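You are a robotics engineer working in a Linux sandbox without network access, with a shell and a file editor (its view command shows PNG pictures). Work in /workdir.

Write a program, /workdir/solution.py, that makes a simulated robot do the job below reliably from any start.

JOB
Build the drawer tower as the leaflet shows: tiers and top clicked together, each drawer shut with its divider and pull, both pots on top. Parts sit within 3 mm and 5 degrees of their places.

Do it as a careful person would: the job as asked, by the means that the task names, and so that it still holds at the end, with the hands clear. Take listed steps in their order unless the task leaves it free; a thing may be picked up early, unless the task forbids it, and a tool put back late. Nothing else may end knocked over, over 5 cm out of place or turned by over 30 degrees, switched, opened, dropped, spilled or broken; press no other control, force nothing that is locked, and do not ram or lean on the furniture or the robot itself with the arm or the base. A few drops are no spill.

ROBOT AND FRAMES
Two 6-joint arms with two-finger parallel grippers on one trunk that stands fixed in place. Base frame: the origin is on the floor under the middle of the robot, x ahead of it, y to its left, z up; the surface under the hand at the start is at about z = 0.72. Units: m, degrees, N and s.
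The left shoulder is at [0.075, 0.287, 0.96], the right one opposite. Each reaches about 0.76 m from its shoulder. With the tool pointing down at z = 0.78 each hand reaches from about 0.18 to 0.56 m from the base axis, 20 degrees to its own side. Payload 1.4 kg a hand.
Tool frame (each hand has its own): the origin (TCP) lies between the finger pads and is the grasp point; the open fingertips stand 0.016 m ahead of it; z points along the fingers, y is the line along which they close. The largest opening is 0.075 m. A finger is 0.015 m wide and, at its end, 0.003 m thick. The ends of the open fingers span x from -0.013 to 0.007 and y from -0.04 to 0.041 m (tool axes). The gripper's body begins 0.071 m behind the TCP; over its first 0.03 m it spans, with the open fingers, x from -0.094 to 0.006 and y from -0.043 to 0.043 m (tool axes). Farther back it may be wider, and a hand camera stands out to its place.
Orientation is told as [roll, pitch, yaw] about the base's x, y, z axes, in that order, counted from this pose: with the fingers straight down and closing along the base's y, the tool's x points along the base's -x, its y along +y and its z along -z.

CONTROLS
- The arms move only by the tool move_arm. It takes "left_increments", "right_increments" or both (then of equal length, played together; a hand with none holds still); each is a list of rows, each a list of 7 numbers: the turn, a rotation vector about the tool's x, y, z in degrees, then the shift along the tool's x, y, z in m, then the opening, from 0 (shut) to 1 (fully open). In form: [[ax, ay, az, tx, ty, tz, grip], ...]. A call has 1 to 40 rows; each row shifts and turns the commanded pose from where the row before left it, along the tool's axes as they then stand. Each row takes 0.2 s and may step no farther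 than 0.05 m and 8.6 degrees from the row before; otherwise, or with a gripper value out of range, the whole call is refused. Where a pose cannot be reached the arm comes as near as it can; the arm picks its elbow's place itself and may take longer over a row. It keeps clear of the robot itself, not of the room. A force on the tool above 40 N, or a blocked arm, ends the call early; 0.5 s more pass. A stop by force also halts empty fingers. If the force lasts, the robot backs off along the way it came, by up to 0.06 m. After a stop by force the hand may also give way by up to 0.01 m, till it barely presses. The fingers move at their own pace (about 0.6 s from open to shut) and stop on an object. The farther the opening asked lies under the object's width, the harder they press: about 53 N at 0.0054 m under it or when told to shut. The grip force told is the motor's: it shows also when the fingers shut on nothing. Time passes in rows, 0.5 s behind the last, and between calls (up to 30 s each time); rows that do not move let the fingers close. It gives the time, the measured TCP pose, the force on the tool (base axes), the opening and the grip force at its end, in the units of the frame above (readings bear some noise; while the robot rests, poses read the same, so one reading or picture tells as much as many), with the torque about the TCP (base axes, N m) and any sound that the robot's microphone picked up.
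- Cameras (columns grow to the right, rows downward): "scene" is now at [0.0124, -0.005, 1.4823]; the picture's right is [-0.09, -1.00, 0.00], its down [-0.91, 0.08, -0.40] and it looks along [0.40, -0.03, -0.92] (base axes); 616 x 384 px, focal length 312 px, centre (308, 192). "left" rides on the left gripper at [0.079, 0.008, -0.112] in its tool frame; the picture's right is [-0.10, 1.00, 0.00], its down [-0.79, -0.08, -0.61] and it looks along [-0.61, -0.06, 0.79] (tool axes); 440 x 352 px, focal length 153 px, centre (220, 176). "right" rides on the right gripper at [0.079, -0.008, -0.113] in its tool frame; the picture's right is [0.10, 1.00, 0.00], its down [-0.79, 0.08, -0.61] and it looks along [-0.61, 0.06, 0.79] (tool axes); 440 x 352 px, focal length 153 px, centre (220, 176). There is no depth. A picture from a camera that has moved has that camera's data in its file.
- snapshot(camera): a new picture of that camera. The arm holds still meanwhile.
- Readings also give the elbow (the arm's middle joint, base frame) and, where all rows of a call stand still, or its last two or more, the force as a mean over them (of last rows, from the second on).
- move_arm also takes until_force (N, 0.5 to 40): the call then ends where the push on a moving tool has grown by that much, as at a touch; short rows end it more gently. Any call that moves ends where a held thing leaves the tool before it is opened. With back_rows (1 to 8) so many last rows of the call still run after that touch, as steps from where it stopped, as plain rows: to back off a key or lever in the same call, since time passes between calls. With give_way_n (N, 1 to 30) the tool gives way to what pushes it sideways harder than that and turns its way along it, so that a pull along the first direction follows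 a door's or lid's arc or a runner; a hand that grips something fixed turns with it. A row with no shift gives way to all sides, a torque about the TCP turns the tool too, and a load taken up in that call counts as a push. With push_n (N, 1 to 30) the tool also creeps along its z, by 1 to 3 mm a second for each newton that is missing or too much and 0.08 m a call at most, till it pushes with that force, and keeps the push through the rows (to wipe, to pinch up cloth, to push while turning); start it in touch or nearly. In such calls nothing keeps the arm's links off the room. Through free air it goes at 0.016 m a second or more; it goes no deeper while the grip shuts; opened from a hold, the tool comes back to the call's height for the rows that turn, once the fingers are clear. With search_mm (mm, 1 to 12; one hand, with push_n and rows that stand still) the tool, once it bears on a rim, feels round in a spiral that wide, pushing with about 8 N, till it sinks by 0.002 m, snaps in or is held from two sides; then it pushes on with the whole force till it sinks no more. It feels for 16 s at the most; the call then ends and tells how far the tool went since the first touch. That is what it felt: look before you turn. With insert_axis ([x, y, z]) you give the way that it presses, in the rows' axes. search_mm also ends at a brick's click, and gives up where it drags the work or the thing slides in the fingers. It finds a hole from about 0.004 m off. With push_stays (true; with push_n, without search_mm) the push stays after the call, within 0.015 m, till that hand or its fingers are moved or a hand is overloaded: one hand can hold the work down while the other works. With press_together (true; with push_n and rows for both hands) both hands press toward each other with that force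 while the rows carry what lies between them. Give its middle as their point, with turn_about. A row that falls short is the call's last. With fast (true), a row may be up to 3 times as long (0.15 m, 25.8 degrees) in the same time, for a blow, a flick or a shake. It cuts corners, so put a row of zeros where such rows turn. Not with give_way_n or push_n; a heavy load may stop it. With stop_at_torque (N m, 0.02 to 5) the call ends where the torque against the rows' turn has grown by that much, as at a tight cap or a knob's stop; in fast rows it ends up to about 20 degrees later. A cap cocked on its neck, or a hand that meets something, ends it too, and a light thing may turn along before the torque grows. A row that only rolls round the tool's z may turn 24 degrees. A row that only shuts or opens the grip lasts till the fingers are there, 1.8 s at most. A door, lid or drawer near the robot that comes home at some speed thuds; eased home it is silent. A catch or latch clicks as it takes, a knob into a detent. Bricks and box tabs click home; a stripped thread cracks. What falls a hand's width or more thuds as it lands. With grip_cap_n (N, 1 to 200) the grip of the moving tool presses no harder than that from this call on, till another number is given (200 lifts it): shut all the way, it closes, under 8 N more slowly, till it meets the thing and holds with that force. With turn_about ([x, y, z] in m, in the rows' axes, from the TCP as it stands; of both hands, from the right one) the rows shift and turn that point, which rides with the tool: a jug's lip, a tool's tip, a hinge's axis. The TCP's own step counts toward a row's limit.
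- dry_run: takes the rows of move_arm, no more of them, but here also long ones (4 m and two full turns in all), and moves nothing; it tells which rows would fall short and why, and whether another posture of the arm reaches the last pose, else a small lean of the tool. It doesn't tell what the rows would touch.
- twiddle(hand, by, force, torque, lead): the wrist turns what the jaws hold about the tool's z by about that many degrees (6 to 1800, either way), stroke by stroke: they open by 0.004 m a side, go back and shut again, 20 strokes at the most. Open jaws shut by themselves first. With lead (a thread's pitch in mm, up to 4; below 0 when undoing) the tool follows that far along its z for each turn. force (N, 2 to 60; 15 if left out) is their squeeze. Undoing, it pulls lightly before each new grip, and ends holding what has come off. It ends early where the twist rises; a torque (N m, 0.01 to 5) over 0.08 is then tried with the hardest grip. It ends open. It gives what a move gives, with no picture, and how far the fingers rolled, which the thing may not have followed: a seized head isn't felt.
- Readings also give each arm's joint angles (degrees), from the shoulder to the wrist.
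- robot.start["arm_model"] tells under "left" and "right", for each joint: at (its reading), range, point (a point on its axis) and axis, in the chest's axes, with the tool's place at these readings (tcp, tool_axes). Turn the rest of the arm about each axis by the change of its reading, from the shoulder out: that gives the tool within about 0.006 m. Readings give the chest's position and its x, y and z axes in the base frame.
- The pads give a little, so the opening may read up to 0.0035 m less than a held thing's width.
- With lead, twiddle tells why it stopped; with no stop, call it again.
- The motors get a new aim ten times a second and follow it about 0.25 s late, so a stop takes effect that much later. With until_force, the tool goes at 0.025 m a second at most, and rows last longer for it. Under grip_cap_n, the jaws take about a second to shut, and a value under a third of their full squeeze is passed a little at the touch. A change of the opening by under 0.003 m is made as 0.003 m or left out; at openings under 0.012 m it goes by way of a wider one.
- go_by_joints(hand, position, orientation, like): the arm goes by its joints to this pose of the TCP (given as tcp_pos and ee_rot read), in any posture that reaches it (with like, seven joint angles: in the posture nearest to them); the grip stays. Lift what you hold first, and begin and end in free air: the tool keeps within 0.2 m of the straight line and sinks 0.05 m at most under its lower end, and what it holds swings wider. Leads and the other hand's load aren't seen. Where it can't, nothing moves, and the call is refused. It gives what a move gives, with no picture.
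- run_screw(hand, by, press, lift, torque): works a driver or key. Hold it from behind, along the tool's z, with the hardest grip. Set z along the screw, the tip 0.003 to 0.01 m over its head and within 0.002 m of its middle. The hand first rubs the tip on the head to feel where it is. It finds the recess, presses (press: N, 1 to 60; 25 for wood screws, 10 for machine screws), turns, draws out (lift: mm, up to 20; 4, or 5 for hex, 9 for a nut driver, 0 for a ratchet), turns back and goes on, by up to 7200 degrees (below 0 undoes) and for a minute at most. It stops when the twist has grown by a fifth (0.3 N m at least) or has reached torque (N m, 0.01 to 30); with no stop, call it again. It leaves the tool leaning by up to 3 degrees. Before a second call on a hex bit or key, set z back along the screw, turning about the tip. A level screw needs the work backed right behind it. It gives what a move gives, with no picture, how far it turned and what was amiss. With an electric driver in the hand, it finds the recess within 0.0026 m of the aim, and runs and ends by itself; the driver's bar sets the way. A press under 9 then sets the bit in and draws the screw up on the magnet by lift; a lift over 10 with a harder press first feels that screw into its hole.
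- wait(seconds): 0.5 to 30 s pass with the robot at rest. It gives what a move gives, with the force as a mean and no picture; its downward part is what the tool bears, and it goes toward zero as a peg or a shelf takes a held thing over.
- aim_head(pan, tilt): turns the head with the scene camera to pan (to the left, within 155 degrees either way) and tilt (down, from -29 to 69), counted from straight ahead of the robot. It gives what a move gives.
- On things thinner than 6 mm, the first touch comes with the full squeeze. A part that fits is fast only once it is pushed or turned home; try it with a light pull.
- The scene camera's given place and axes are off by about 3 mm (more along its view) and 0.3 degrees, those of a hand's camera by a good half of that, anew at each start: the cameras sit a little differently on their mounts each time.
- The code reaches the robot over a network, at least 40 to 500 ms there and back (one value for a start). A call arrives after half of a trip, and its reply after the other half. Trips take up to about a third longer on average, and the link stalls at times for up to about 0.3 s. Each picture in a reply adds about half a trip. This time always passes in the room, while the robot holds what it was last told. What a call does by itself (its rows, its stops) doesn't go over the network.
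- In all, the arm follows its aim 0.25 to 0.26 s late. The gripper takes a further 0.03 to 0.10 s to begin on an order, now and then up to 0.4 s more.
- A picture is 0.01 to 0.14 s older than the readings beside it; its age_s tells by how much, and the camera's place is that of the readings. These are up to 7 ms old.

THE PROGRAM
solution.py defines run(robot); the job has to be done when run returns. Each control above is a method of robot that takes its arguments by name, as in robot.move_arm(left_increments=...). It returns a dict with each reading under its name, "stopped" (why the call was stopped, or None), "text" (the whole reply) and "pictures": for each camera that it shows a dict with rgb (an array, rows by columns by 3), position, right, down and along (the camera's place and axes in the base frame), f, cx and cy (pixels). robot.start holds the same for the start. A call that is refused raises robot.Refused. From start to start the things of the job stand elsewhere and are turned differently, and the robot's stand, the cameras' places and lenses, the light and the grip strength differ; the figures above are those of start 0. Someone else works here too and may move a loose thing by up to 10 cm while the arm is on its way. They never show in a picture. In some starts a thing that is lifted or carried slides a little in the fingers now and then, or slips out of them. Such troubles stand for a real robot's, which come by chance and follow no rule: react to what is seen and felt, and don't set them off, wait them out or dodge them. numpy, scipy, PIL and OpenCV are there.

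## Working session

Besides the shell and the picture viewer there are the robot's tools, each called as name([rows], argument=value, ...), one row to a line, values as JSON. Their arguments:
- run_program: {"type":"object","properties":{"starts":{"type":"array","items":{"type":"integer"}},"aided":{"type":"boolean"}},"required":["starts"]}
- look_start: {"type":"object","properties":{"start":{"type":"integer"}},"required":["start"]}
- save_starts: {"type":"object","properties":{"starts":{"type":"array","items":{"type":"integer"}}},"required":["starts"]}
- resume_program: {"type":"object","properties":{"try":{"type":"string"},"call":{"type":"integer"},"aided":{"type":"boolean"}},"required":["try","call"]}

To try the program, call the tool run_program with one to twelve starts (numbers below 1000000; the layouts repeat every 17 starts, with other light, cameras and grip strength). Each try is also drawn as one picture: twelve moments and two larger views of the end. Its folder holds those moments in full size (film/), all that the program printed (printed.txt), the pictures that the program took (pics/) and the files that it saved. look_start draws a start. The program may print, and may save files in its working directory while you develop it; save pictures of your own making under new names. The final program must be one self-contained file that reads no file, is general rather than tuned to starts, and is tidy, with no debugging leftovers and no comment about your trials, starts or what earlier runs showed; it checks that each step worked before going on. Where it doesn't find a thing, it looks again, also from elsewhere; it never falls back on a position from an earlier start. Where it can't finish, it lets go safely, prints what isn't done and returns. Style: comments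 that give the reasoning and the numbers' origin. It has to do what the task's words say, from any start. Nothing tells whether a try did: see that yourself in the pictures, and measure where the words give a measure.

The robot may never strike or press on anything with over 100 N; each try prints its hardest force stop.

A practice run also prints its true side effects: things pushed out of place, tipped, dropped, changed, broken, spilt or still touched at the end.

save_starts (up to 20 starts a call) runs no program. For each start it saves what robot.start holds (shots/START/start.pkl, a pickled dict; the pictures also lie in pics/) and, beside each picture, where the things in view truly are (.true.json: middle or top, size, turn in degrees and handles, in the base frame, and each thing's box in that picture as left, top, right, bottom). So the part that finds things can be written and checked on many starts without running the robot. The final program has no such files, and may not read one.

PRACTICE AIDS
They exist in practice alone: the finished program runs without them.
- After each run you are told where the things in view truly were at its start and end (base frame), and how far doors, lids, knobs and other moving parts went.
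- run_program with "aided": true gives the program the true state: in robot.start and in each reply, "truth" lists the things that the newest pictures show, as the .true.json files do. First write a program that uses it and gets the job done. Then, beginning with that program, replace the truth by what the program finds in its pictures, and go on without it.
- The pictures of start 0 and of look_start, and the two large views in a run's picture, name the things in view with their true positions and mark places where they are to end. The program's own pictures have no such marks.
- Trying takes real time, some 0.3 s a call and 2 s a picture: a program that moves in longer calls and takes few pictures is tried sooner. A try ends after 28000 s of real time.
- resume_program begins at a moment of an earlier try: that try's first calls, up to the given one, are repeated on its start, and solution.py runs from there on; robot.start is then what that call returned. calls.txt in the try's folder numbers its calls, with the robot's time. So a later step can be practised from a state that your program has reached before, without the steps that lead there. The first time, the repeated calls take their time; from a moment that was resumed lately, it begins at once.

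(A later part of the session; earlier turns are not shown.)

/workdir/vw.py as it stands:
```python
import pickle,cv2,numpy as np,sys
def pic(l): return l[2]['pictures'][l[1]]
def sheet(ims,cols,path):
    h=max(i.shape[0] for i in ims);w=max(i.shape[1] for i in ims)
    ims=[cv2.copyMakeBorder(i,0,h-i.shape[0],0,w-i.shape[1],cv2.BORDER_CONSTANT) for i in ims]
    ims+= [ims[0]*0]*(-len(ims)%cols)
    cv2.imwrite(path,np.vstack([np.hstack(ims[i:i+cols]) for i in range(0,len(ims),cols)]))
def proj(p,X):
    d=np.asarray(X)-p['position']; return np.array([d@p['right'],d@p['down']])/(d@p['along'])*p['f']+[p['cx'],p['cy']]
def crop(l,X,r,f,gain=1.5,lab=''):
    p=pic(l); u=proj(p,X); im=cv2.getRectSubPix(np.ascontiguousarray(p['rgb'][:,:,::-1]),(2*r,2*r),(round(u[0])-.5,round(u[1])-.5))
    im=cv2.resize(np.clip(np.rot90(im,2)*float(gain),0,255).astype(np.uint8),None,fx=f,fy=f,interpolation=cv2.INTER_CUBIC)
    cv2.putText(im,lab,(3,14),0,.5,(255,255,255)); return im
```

View /workdir/v/a.png

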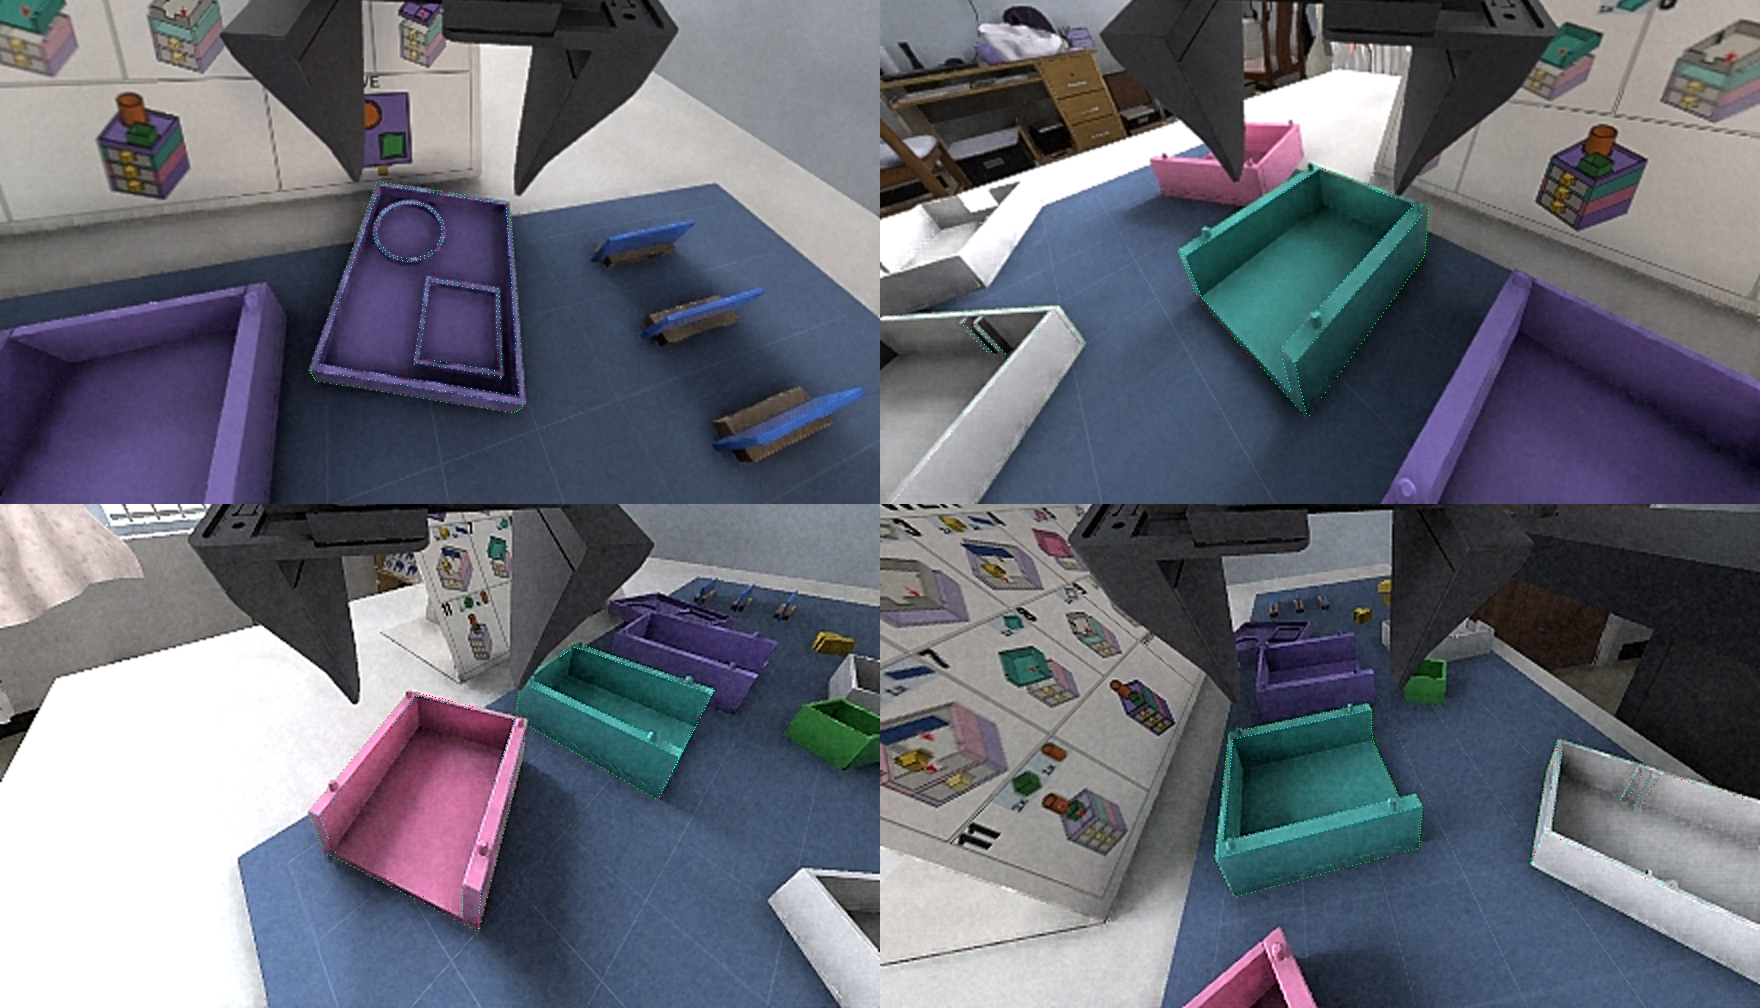

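```bash
cd /workdir && ls && wc -l src/*.py && cat src/10_geometry.py src/20_shapes.py
```

```text
__pycache__
build.py
c1.pkl
c1.py
core.py
dv.py
g1.pkl
g1.py
g2.py
g3.py
geo.py
kin.py
pics
runs
shots
solution.py
src
start0
v
vw.py
xl.py
   81 src/10_geometry.py
  131 src/20_shapes.py
  299 src/30_vision.py
  511 total
import itertools

import cv2
import numpy as np
from scipy.spatial import ConvexHull
from scipy.spatial.transform import Rotation

MM = 1e-3
DEG = np.pi / 180


# ---------------------------------------------------------------------------------------------
# Poses are 4 x 4 matrices. A small motion is (shift, turn) in base axes, about the pose's origin.
# ---------------------------------------------------------------------------------------------

def turn(vector):
    return cv2.Rodrigues(np.asarray(vector, float))[0]


def turn_of(matrix):
    return Rotation.from_matrix(matrix).as_rotvec()


def pose(position=(0, 0, 0), axes=None):
    T = np.eye(4)
    T[:3, 3] = position
    if axes is not None:
        T[:3, :3] = axes
    return T


def upright(x, y, z, yaw=0.0):
    return pose((x, y, z), turn((0, 0, yaw)))


def inverse(T):
    return pose(-T[:3, :3].T @ T[:3, 3], T[:3, :3].T)


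def moved(T, motion):
    return pose(T[:3, 3] + motion[:3], turn(motion[3:]) @ T[:3, :3])


def lifted(T, height):
    return pose(T[:3, 3] + (0, 0, height), T[:3, :3])


def motion_to(goal, T):
    return np.r_[goal[:3, 3] - T[:3, 3], turn_of(goal[:3, :3] @ T[:3, :3].T)]


def carry(T, points):
    return points @ T[:3, :3].T + T[:3, 3]


def yaw_of(T):
    return np.arctan2(T[1, 0] - T[0, 1], T[0, 0] + T[1, 1])


def tilt_of(T):
    return np.arccos(np.clip(T[2, 2], -1, 1))


def wrapped(angle):
    return (angle + np.pi) % (2 * np.pi) - np.pi


def unit(v):
    return v / np.maximum(np.linalg.norm(v, axis=-1, keepdims=True), 1e-12)


def squared_up(matrix):
    """The rotation nearest to a matrix of rounded readings."""
    U, _, V = np.linalg.svd(matrix)
    return U @ V


def skew(v):
    return np.array([[0, -v[2], v[1]], [v[2], 0, -v[0]], [-v[1], v[0], 0]])


# ---------------------------------------------------------------------------------------------
# Shapes, in mm. A part's origin is the middle of its underside, its front is -y. The sizes were
# measured on close-up pictures of the parts from several sides.
# ---------------------------------------------------------------------------------------------

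def box(x0, x1, y0, y1, z0, z1):
    return np.array(list(itertools.product((x0, x1), (y0, y1), (z0, z1))), float)


def both_sides(*boxes):
    return list(boxes) + [(-b[1], -b[0]) + b[2:] for b in boxes]


def square_frame(x, y, inner, outer, z0, z1):
    return [(x - outer, x - inner, y - outer, y + outer, z0, z1), (x + inner, x + outer, y - outer, y + outer, z0, z1),
            (x - inner, x + inner, y - outer, y - inner, z0, z1), (x - inner, x + inner, y + inner, y + outer, z0, z1)]


def circle(radius, z, count, x=0.0, y=0.0):
    angles = np.arange(count) * 2 * np.pi / count
    return np.c_[x + radius * np.cos(angles), y + radius * np.sin(angles), np.full(count, z)]


class Solid:
    """A union of convex lumps, each given by its corners: hides what is behind it, and collides."""

    def __init__(self, lumps):
        self.lumps = [np.asarray(lump, float) * MM for lump in lumps]
        faces = [np.unique(ConvexHull(lump).equations.round(7), axis=0) for lump in self.lumps]
        most = max(map(len, faces))
        self.planes = np.array([np.resize(f, (most, 4)) for f in faces])
        corners = np.vstack(self.lumps)
        self.low, self.high = corners.min(0), corners.max(0)
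        self.middle = (self.low + self.high) / 2
        self.radius = np.linalg.norm(corners - self.middle, axis=1).max()

    def distance(self, points):
        """How far each point lies outside (never more than the true distance)."""
        return (self.planes[..., :3] @ points.T + self.planes[..., 3:]).max(1).min(0)

    def hit(self, origin, rays):
        """For unit rays: how far the first face is (inf for a miss), and its normal."""
        normals = self.planes[..., :3]
        height = normals @ origin + self.planes[..., 3]
        slope = normals @ rays.T
        with np.errstate(divide='ignore', invalid='ignore'):
            depth = -height[..., None] / slope
        entering = np.where(slope < 0, depth, -np.inf)
        near = entering.max(1)
        near[(near > np.where(slope >= 0, depth, np.inf).min(1)) | (near < 0)] = np.inf
        lump, index = near.argmin(0), np.arange(len(rays))
        return near[lump, index], normals[lump, entering[lump, :, index].argmax(1)]

    def skin(self, spacing):
        """Points along the lumps' edges and across their faces."""
        points = []
        for lump in self.lumps:
            for face in ConvexHull(lump).simplices:
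                for a, b in itertools.combinations(lump[face], 2):
                    points.append(np.linspace(a, b, int(np.linalg.norm(b - a) / spacing) + 2))
        points = np.vstack(points)
        return points[np.unique((points / spacing * 1.5).round(), axis=0, return_index=True)[1]]


class Shape(Solid):
    """A solid with points along its outer edges, each with the normals of the two faces that meet
    there and the radius to which the edge is rounded."""

    def __init__(self, boxes, spacing, rounding=0.0, rims=(), lumps=(), posts=()):
        super().__init__([box(*b[:6]) for b in boxes] + list(lumps))
        edges = []
        limits = np.array([b[:6] for b in boxes], float).reshape(-1, 3, 2)
        for b, axis, i, j in itertools.product(range(len(boxes)), range(3), (0, 1), (0, 1)):
            u, v = [k for k in range(3) if k != axis]
            first, second = np.eye(3)[u] * (2 * i - 1), np.eye(3)[v] * (2 * j - 1)
            low, high = limits[b, axis]
            count = max(1, int((high - low) / spacing))
            points = np.zeros((count, 3))
            points[:, axis] = low + (high - low) * (np.arange(count) + 0.5) / count
            points[:, u], points[:, v] = limits[b, u, i], limits[b, v, j]
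            # An edge of one box is an edge of the whole only where no other box adjoins it.
            for offset in (first - second, second - first, first + second):
                probe = (points + 0.05 * offset)[:, None]
                points = points[~((probe > limits[..., 0]) & (probe < limits[..., 1])).all(2).any(1)]
            radius = boxes[b][6] if len(boxes[b]) > 6 else rounding
            edges += [np.r_[p, first, second, radius] for p in points]
        for x, y, z, radius, outward, up in rims:
            for d in circle(1, 0, int(2 * np.pi * radius / spacing)):
                edges.append(np.r_[d * radius + (x, y, z), d * outward, 0, 0, up, rounding])
        # A cylinder's outline is that of a square post with its four edges rounded all the way.
        for radius, height in posts:
            for a, b, z in itertools.product((-1, 1), (-1, 1), np.arange(spacing, height - 1, spacing)):
                edges.append(np.r_[a * radius, b * radius, z, a, 0, 0, 0, b, 0, radius])
        edges = np.array(edges)
        self.points, self.rounding = edges[:, :3] * MM, edges[:, 9] * MM
        self.first, self.second = edges[:, 3:6], edges[:, 6:9]
        self.outline = self.skin(8 * MM)


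TIER = Shape(both_sides((43, 52, -62, 62, 9, 45)) + [(-52, 52, -62, 62, 0, 9), (-43, 43, 58, 62, 9, 45)], 3, 0.3,
             lumps=[box(x - 2, x + 2, y - 2, y + 2, 45, 50) for x in (-47.5, 47.5) for y in (-45, 55)])
DRAWER = Shape(both_sides((39.4, 42.4, -59.4, 59.4, 3, 35), (11, 39.4, -59.4, -56.4, 3, 35),
                          (35.4, 39.4, 7, 10, 3, 32), (35.4, 39.4, 14, 17, 3, 32))
               + [(-42.4, 42.4, -59.4, 59.4, 0, 3), (-39.4, 39.4, 56.4, 59.4, 3, 35), (-11, 11, -59.4, -56.4, 3, 15.5)],
               3, 0.3)
TRAY = Shape(both_sides((49, 52, -62, 62, 9, 21)) + square_frame(20, -28, 20.6, 22.8, 9, 15)
             + [(-52, 52, -62, 62, 0, 9), (-49, 49, -62, -59, 9, 21), (-49, 49, 59, 62, 9, 21)], 3, 0.3,
             rims=[(-20, 28, 15, 22.7, -1, 1), (-20, 28, 15, 24.9, 1, 1)])
PULL = Shape([(-8, 8, -12, 2, 0, 18.5, 1.5), (-15, 15, 2, 5, 0, 19.5), (-10.5, 10.5, 5, 9, 0, 19.5),
              (-15, 15, 9, 12, 0, 19.5)], 1.3, 0.7)
DIVIDER = Shape([(-39, 39, -1.5, 1.5, 0, 30)], 1.5, 0.3)
POT = Shape(square_frame(0, 0, 17, 20, 3, 34) + [(-20, 20, -20, 20, 0, 3)], 2, 0.3)
CUP = Shape([], 2, 0.3, rims=[(0, 0, 60, 22, 1, 1), (0, 0, 60, 19, -1, 1), (0, 0, 0, 22, 1, -1)], posts=[(22, 60)],
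            lumps=[np.vstack([circle(22, 0, 16), circle(22, 60, 16)])])
HOLDER = Shape([(-30, 30, -7, -2, 0, 9), (-30, 30, 2, 7, 0, 9)], 3)


def finger_slice(z, back, thickness):
    return [(x, y, z) for x in (back, 7) for y in (0, thickness)]


# The gripper in its tool frame: a finger (its pad at y = 0) is a blade that widens and thickens
# toward its root. Behind the fingers come their slide, the motor, and the camera on its stalk.
FINGER_SLICES = [finger_slice(16, -8.5, 3), finger_slice(-12, -33, 8.5), finger_slice(-40, -60, 19),
                 finger_slice(-50, -94, 23), finger_slice(-71, -94, 23)]
FINGERS = {side: Solid([np.array(a + b) * (1, side, 1) for a, b in zip(FINGER_SLICES, FINGER_SLICES[1:])])
           for side in (-1, 1)}
PALM = Solid([box(-94, 7, -43, 43, -101, -63), box(-80, -8, -36, 36, -215, -101)])
STALK = Solid([box(64, 100, -24, 24, -135, -98), box(-8, 70, -12, 12, -150, -115)])
```

```bash
cd /workdir && cat src/30_vision.py && cat dv.py c1.py
```

```text
# ---------------------------------------------------------------------------------------------
# Vision: the edges of the known shapes are laid over the edges in the pictures.
# ---------------------------------------------------------------------------------------------

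# Each colour as (ln red/green, ln blue/green), which shading leaves alone.
COLOURS = {'board': (-0.18, 0.25), 'purple': (0.12, 0.54), 'pink': (0.55, 0.31), 'teal': (-0.72, -0.05),
           'yellow': (0.12, -1.05), 'blue': (-0.60, 0.58), 'orange': (0.70, -0.90), 'green': (-1.10, -1.00),
           'grey': (-0.03, 0.00), 'wood': (0.20, -0.38)}
EDGE_NOISE = 0.5  # px; several times the grain's effect, as neighbouring points share their errors


def sigmoid(x):
    return 1 / (1 + np.exp(-np.clip(x, -30, 30)))


def lookup(image, pixels, method=cv2.INTER_LINEAR):
    shape = pixels.shape[:-1]
    pixels = pixels.reshape(-1, shape[-1], 2).astype(np.float32)
    values = cv2.remap(image, pixels, None, method, borderMode=cv2.BORDER_REPLICATE)
    return values.reshape(shape + image.shape[2:])


class Node:
    """A pose to be fitted, with what is known of it beforehand: its spread along and about its own
    axes, either in the base frame or against the node that carries it."""

    def __init__(self, T, spread_mm, spread_deg, carrier=None):
        self.pose, self.carrier = T.copy(), carrier
        self.prior = T.copy() if carrier is None else inverse(carrier.pose) @ T
        self.spread = np.r_[np.ones(3) * spread_mm * MM, np.ones(3) * spread_deg * DEG]


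class Body(Node):
    """Parts that move as one, each with its pose in the body."""

    def __init__(self, T, members, spread_mm, spread_deg, carrier=None):
        super().__init__(T, spread_mm, spread_deg, carrier)
        self.members = members
        self.support = {}


class View:
    """A picture whose camera is mounted on a node, together with solids that hide parts of it."""

    def __init__(self, picture, node, mount, screens=()):
        self.rgb = np.asarray(picture['rgb'], np.float32)
        self.f, self.centre = picture['f'], np.array([picture['cx'], picture['cy']]) - 0.5
        self.node, self.mount, self.screens = node, mount, list(screens)
        smooth = cv2.GaussianBlur(self.rgb, (0, 0), 0.7)
        logs = np.log(smooth + 4)
        chroma = np.dstack([logs[..., 0] - logs[..., 1], logs[..., 2] - logs[..., 1]])
        # The board is the commonest dull blue; it tells the colour cast and the exposure.
        cast, level = np.zeros(2, np.float32), 48.0
        for width in (0.16, 0.10, 0.08):
            on_board = np.linalg.norm(chroma - cast - COLOURS['board'], axis=2) < width
            if on_board.mean() > 0.03:
                cast = (np.median(chroma[on_board], 0) - COLOURS['board']).clip(-0.08, 0.08).astype(np.float32)
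                level = np.median(smooth[on_board, 1])
        chroma -= cast
        # Gloss bleaches a colour, so it may lie anywhere on a stretch of its line from grey.
        odds = {}
        for name, colour in COLOURS.items():
            colour = np.float32(colour)
            least, most = (1, 1) if name in ('grey', 'wood') else (0.8, 1.2) if name == 'board' else (0.65, 2)
            along = np.clip(chroma @ colour / (colour @ colour), least, most)
            miss = ((chroma - along[..., None] * colour) ** 2).sum(2)
            odds[name] = 1 / (miss + 0.004) ** 3
        total = sum(odds.values())
        self.share = {name: value / total for name, value in odds.items()}
        self.brightness = smooth[..., 1] / level
        self.share['grey'] *= sigmoid((self.brightness - 0.8) * 12)  # the gripper is grey too, but dark
        self.slopes = [cv2.Sobel(smooth, -1, *order) / 8 for order in ((1, 0), (0, 1))]

    @property
    def camera(self):
        return self.node.pose @ self.mount

    def project(self, points):
        local = carry(inverse(self.camera), points)
        return local[..., :2] / np.maximum(local[..., 2:], 1e-3) * self.f + self.centre

    def rays(self, pixels):
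        pixels = np.asarray(pixels, float)
        return unit(np.c_[(pixels - self.centre) / self.f, np.ones(len(pixels))]) @ self.camera[:3, :3].T

    def on_level(self, pixel, z):
        ray, origin = self.rays([pixel])[0], self.camera[:3, 3]
        return origin + ray * (z - origin[2]) / min(ray[2], -1e-3)

    def inside(self, pixels, border=4):
        return ((pixels > border) & (pixels < np.array(self.rgb.shape[1::-1]) - 1 - border)).all(-1)

    def first_hits(self, pixels, solids):
        """Per pixel: the depth, the index among solids and the normal of the nearest surface."""
        rays, origin = self.rays(pixels), self.camera[:3, 3]
        depth, owner, normal = np.full(len(rays), np.inf), np.full(len(rays), -1), np.zeros((len(rays), 3))
        for index, (solid, T, _) in enumerate(solids):
            offset = carry(T, solid.middle) - origin
            near = np.flatnonzero(offset @ offset - (rays @ offset).clip(0) ** 2 < solid.radius ** 2)
            if len(near):
                d, n = solid.hit(carry(inverse(T), origin), rays[near] @ T[:3, :3])
                closer = d < depth[near]
                near = near[closer]
                depth[near], owner[near], normal[near] = d[closer], index, n[closer] @ T[:3, :3].T
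        return depth, owner, normal


class Edges:
    """The edge points of one body that one view should show."""

    def __init__(self, view, body, scenery, stride=1):
        self.view, self.body = view, body
        eye = carry(inverse(body.pose), view.camera[:3, 3])
        columns = []
        for index, (part, T) in enumerate(body.members):
            shape, R = part.shape, T[:3, :3]
            first, second = shape.first[::stride] @ R.T, shape.second[::stride] @ R.T
            radius = shape.rounding[::stride, None]
            axis = carry(T, shape.points[::stride]) - radius * (first + second)
            sight = unit(eye - axis)
            a, b = (first * sight).sum(1, keepdims=True), (second * sight).sum(1, keepdims=True)
            # With one face turned away the edge is an outline, which touches the rounding at a
            # tangent; with both in sight it is a crease, seen at the rounding's middle.
            outline = a * b < 0
            outward = unit(np.where(outline, np.abs(b) * first + np.abs(a) * second, first + second))
            keep = (np.maximum(a, b) > 0.02)[:, 0] & (outline[:, 0] | (radius[:, 0] < 1 * MM))
            columns.append([c[keep] for c in (axis + radius * outward, np.cross(first, second), outward,
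                                              outline[:, 0], np.full(len(a), index))])
        self.points, self.tangents, outward, self.outline, self.member = map(np.concatenate, zip(*columns))
        pixels, self.normals, stretch = self.drawn()
        world = carry(body.pose, self.points)
        side = ((view.project(carry(body.pose, self.points + 1e-4 * outward)) - pixels) * self.normals).sum(1)
        self.tangents[side < 0] *= -1  # so that each normal in the picture points away from the part
        self.normals[side < 0] *= -1
        reach = np.linalg.norm(world - view.camera[:3, 3], axis=1)
        ahead = (world - view.camera[:3, 3]) @ view.camera[:3, 2] > 0.02
        keep = view.inside(pixels) & ahead & (stretch * reach / view.f > 0.3)
        self.select(keep)
        pixels, reach = pixels[keep], reach[keep]

        solids = [(part.shape, body.pose @ T, part.colour) for part, T in body.members] + list(scenery)
        solids += [(solid, node.pose @ T, None) for solid, node, T in view.screens]
        across = np.array([-2.0, -0.8, 0.8, 2.0])
        probes = np.concatenate([pixels[None] + across[:, None, None] * self.normals, pixels[None]])
        depth, owner, normal = view.first_hits(probes.reshape(-1, 2), solids)
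        depth, owner, normal = depth.reshape(5, -1), owner.reshape(5, -1), normal.reshape(5, -1, 3)
        colours = np.array([colour or 'unknown' for _, _, colour in solids] + ['none'])[owner]
        # Shapes that are not being fitted may lie a little elsewhere, so keep well off their borders.
        foreign = (owner >= len(body.members)) & (depth < reach - 3 * MM)
        seen = (depth[4] > reach - 2.5 * MM) & ~foreign.any(0)
        own = np.array([part.colour for part, _ in body.members])[self.member]
        self.border = self.outline & (colours[2] != own) & (colours[3] != own) & (colours[1] == own)
        alike = lambda i, j: (owner[i] == owner[j]) & (np.linalg.norm(normal[i] - normal[j], axis=1) < 0.6)
        self.alone = alike(0, 1) & alike(2, 3)
        self.select(seen)

    def select(self, keep):
        for name in ('points', 'tangents', 'normals', 'outline', 'member', 'border', 'alone'):
            if hasattr(self, name):
                setattr(self, name, getattr(self, name)[keep])

    def drawn(self):
        """Where the points fall in the picture, the edges' normals there, and px per m along them."""
        pixels = self.view.project(carry(self.body.pose, self.points))
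        along = self.view.project(carry(self.body.pose, self.points + 1e-4 * self.tangents)) - pixels
        return pixels, unit(along)[:, ::-1] * (1, -1), np.linalg.norm(along, axis=1) / 1e-4

    def own_share(self, pixels):
        """How much the pixels (one row of them per point) have their part's colour."""
        share = np.zeros(pixels.shape[:-1], np.float32)
        for index, (part, _) in enumerate(self.body.members):
            rows = self.member == index
            if rows.any():
                share[rows] = lookup(self.view.share[part.colour], pixels[rows])
        return share

    def scores(self, poses):
        """How well the picture bears out each of many poses of the body, from 0 to about 1."""
        if len(self.points) < 4:
            return np.zeros(len(poses))
        points = np.einsum('kij,nj->nki', poses[:, :3, :3], self.points) + poses[:, :3, 3]
        pixels, step = self.view.project(points), 1.5 * self.normals[:, None]
        slope = sum(lookup(s, pixels) * self.normals[:, None, k, None] for k, s in enumerate(self.view.slopes))
        strength = np.minimum(np.linalg.norm(slope, axis=2) / 8, 1)
        within = self.own_share(pixels - step)
        contrast = (within - self.own_share(pixels + step))[self.border].sum(0) / max(self.border.sum(), 10)
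        return 0.6 * contrast + 0.5 * (strength * within).mean(0)

    def measure(self, reach):
        """Finds each point's edge within reach pixels, as the steepest step in colour."""
        self.found = np.zeros((0, 2))
        self.weights = np.zeros(0)
        if not len(self.points):
            return
        pixels, self.normals, _ = self.drawn()
        offsets = np.arange(-reach - 0.75, reach + 0.76, 0.25)
        line = pixels[:, None] + offsets[:, None] * self.normals[:, None]
        along = (self.normals[:, ::-1] * (-1, 1))[:, None]
        profile = sum(lookup(self.view.rgb, line + k * along, cv2.INTER_CUBIC) for k in (-1, 0, 1)) / 3
        steep = np.linalg.norm(profile[:, 4:] - profile[:, :-4], axis=2)
        offsets, line = offsets[3:-3], line[:, 3:-3]
        before, peak, after = steep[:, :-2], steep[:, 1:-1], steep[:, 2:]
        step = 1.5 * self.normals[:, None]
        within, without = self.own_share(line - step), self.own_share(line + step)
        fitting = np.where(self.border[:, None], within * (1.25 - without), np.maximum(within, without)) + 0.02
        merit = (peak > before) * (peak >= after) * np.minimum(peak, 30) * fitting * np.exp(-1.2 * (offsets / reach) ** 2)
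        best = np.arange(len(pixels)), merit.argmax(1)
        a, b, c = before[best], peak[best], after[best]
        offset = offsets[best[1]] + 0.125 * (a - c) / np.minimum(a - 2 * b + c, -1e-6)
        self.found = pixels + offset[:, None] * self.normals
        self.weights = (merit[best] > 0) * np.clip((b - 5) / 15, 0, 1) * np.minimum(2 * fitting[best], 1)
        # A thin wall's edges could be taken for each other, so wide searches use the borders alone.
        self.weights *= np.where(self.border, 1, 0.4 if reach < 2 else 0.03) * np.where(self.alone, 1, 0.4)

    def misses(self):
        """The points' misses in px, and their change with a motion of the body and of the camera's node."""
        view = self.view
        world = carry(self.body.pose, self.points)
        local = carry(inverse(view.camera), world)
        miss = ((view.project(world) - self.found) * self.normals).sum(1)
        pull = np.c_[self.normals, -(self.normals * local[:, :2]).sum(1) / local[:, 2]] * view.f / local[:, 2:]
        pull = pull @ view.camera[:3, :3].T
        return (miss, np.c_[pull, np.cross(world - self.body.pose[:3, 3], pull)],
                -np.c_[pull, np.cross(world - view.node.pose[:3, 3], pull)])


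def scenery_for(body, bodies, scenery):
    return [(part.shape, other.pose @ T, part.colour) for other in bodies if other is not body
            for part, T in other.members] + list(scenery)


def fit(views, bodies, scenery=(), reaches=(3, 2, 1.5, 1)):
    """Moves the bodies and the cameras until the drawn edges lie on the seen ones. Each node is left
    with its covariance, each body with its parts' support: (border points in sight, share found)."""
    nodes = list(dict.fromkeys([view.node for view in views] + list(bodies)
                               + [body.carrier for body in bodies if body.carrier]))
    slot = {node: np.arange(6) + 6 * i for i, node in enumerate(nodes)}
    for stage, reach in enumerate(reaches):
        if stage in (0, len(reaches) - 2):
            sets = [Edges(view, body, scenery_for(body, bodies, scenery)) for view in views for body in bodies]
            sets = [edges for edges in sets if len(edges.points)]
        for edges in sets:
            edges.measure(reach)
        for softness in (0.6, 0.3, 0.25):
            H, g = np.zeros((6 * len(nodes),) * 2), np.zeros(6 * len(nodes))

            def add(index, J, miss, weights):
                H[np.ix_(index, index)] += J.T @ (J * weights[:, None])
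                g[index] += J.T @ (miss * weights)

            for edges in sets:
                miss, by_body, by_camera = edges.misses()
                weights = edges.weights / (1 + (miss / (softness * reach)) ** 2) / EDGE_NOISE ** 2
                add(np.r_[slot[edges.body], slot[edges.view.node]], np.c_[by_body, by_camera], miss, weights)
            for node in nodes:
                prior = node.prior if node.carrier is None else node.carrier.pose @ node.prior
                own_axes = np.kron(np.eye(2), prior[:3, :3].T)
                index, J = slot[node], own_axes
                if node.carrier:
                    lever = np.eye(6)
                    lever[:3, 3:] = -skew(node.pose[:3, 3] - node.carrier.pose[:3, 3])
                    index, J = np.r_[index, slot[node.carrier]], np.c_[J, -own_axes @ lever]
                add(index, J, own_axes @ motion_to(node.pose, prior), node.spread ** -2.0)
            step = -np.linalg.solve(H, g)
            for node in nodes:
                node.pose = moved(node.pose, step[slot[node]])
    covariance = np.linalg.inv(H)
    for node in nodes:
        node.covariance = covariance[np.ix_(slot[node], slot[node])]
    for body in bodies:
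        for index, (part, _) in enumerate(body.members):
            hits = [((np.abs(e.misses()[0]) < 0.6) & (e.weights > 0.1))[e.border & (e.member == index)]
                    for e in sets if e.body is body]
            hits = np.concatenate(hits + [[]])
            body.support[part] = len(hits), hits.sum() / max(len(hits), 1)
    return sets


def search(view, body, scenery, radius, turns, centre=None):
    """Tries a body that stands on a level surface at a grid of places and turns about the vertical.
    Returns (score, pose) of the best place for each turn, the best first."""
    centre = body.pose if centre is None else centre
    pitch = 1.5 * np.linalg.norm(centre[:3, 3] - view.camera[:3, 3]) / view.f
    axis = np.arange(-int(radius / pitch), int(radius / pitch) + 1) * pitch
    shifts = np.array([(x, y, 0) for x in axis for y in axis if np.hypot(x, y) <= radius])
    stride = max(1, sum(len(part.shape.points) for part, _ in body.members) // 220)
    results, kept, drawn_at = [], body.pose, np.inf
    for angle in turns:
        body.pose = moved(centre, np.r_[0, 0, 0, 0, 0, angle])
        if abs(angle - drawn_at) > 9 * DEG:
            edges, drawn_at = Edges(view, body, scenery, stride), angle
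        poses = np.repeat(body.pose[None], len(shifts), 0)
        poses[:, :3, 3] += shifts
        scores = edges.scores(poses)
        results.append((scores.max(), poses[scores.argmax()]))
    body.pose = kept
    return sorted(results, key=lambda result: -result[0])


"""dev helpers on top of core"""
from core import *
import pickle,time
from vw import sheet,pic
np.set_printoptions(precision=2,suppress=True,linewidth=170)
class P:
    def __init__(s,shape,colour,T): s.shape,s.colour,s.pose=shape,colour,T
def truth_parts(tr):
    out=[];tiers=sorted([t for t in tr if t['name']=='drawer tier'],key=lambda t:t['centre'][1])
    M={'small drawer':(DRAWER,'grey'),'top tray':(TRAY,'purple'),'drawer pull':(PULL,'yellow'),'drawer divider':(DIVIDER,'blue'),'pen cup':(CUP,'orange'),'clip pot':(POT,'green')}
    for t in tr:
        if t['name']=='drawer tier': sh,c=TIER,['purple','teal','pink'][tiers.index(t)]
        elif t['name'] in M: sh,c=M[t['name']]
        else: continue
        out.append(P(sh,c,upright(*t['centre'][:2],0.726,t['yaw']*DEG)))
    return out
def campose(p): return pose(p['position'],squared_up(np.array([p['right'],p['down'],p['along']]).T))
def toolpose(r,h): return pose(r[h+'_tcp_pos'],Rotation.from_euler('xyz',r[h+'_ee_rot'],degrees=True).as_matrix()@np.diag([-1.,1,-1]))
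def screens(node,w): return [(PALM,node,np.eye(4))]+[(FINGERS[s],node,pose((0,s*w/2,0))) for s in(-1,1)]
def overlay(view,sets,f=3,gain=1.4,crop=True,flip=True):
    im=cv2.resize(np.clip(view.rgb[:,:,::-1]*gain,0,255).astype(np.uint8),None,fx=f,fy=f,interpolation=cv2.INTER_CUBIC); U=[]
    for e in sets:
        if e.view is not view: continue
        u=e.drawn()[0]; m=e.misses()[0]; U.append(u)
        for (x,y),b,w,mm in zip(((u+.5)*f-.5).round().astype(int),e.border,e.weights,m):
            im[max(y,0):y+1+(f>2)*b,max(x,0):x+1+(f>2)*b]=(0,0,255) if w<.03 or abs(mm)>.6 else (0,255,0) if b else (255,255,0)
    if crop and U:
        U=np.vstack(U); lo=np.maximum((U.min(0)-8)*f,0).astype(int); hi=((U.max(0)+8)*f).astype(int); im=im[lo[1]:hi[1],lo[0]:hi[0]]
    return np.ascontiguousarray(np.rot90(im,2)) if flip else im
from dv import *
out={}
for s in (0,3,7):
    L=pickle.load(open(f'runs/007_start{s}/log.pkl','rb')); st=pickle.load(open(f'shots/{s}/start.pkl','rb'))
    parts=truth_parts(L[0][2]['truth']); ims=[]; rec=[]
    for l in L:
        if l[0]!='cal' and l[0][0]!='j': continue
        h=l[1]; mount=inverse(toolpose(st,h))@campose(st['pictures'][h]); T=campose(pic(l))@inverse(mount)
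        t0=time.time(); node=Node(T,6,4); v=View(pic(l),node,mount,screens(node,.075)); t1=time.time()
        big=[p for p in parts if p.shape in(TIER,TRAY,DRAWER) and v.inside(v.project(p.pose[:3,3]),10) and np.linalg.norm(p.pose[:3,3]-v.camera[:3,3])<.36]
        allb=Body(np.eye(4),[(p,p.pose) for p in big],1e-3,1e-3); near=min(big,key=lambda p:np.linalg.norm(p.pose[:3,3]-T[:3,3]))
        g=Body(near.pose,[(p,inverse(near.pose)@p.pose) for p in big],1e-3,1e-3)
        sc,best=search(v,g,[],.03,np.arange(-8,8.1,2)*DEG)[0]; t2=time.time()
        node.pose=near.pose@inverse(best)@node.pose
        rest=[(p.shape,p.pose,p.colour) for p in parts if p not in big]
        fit([v],[g],rest,(6,4,3))
        bodies=[Body(p.pose,[(p,np.eye(4))],(.4,.4,.1),(.03,.03,.3)) for p in big]
        sets=fit([v],bodies,rest); t3=time.time()
        sup=[b.support[b.members[0][0]] for b in bodies]; q=sum(a*b for a,b in sup)/sum(a for a,b in sup)
        rec.append(dict(tag=l[0],h=h,read=T,true=node.pose,q=np.array(l[3][h+'_joint angles']),qc=l[4][h],sup=q,cov=node.covariance))
        if l[0]=='cal' and s==3 and len(rec)%5==0: ims.append(overlay(v,sets,1.5 and 2,crop=False)[200:]); print(h,'%.2f %.2f'%(sc,q),len(big),motion_to(node.pose,T)/np.r_[[MM]*3,[DEG]*3],'%.2f %.2f %.2f'%(t1-t0,t2-t1,t3-t2))
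    out[s]=rec; print(s,np.array([r['sup'] for r in rec if r['tag']=='cal']))
    if ims: sheet(ims[:2]+ims[-2:],2,'v/a.png')
pickle.dump(out,open('c1.pkl','wb'))
```

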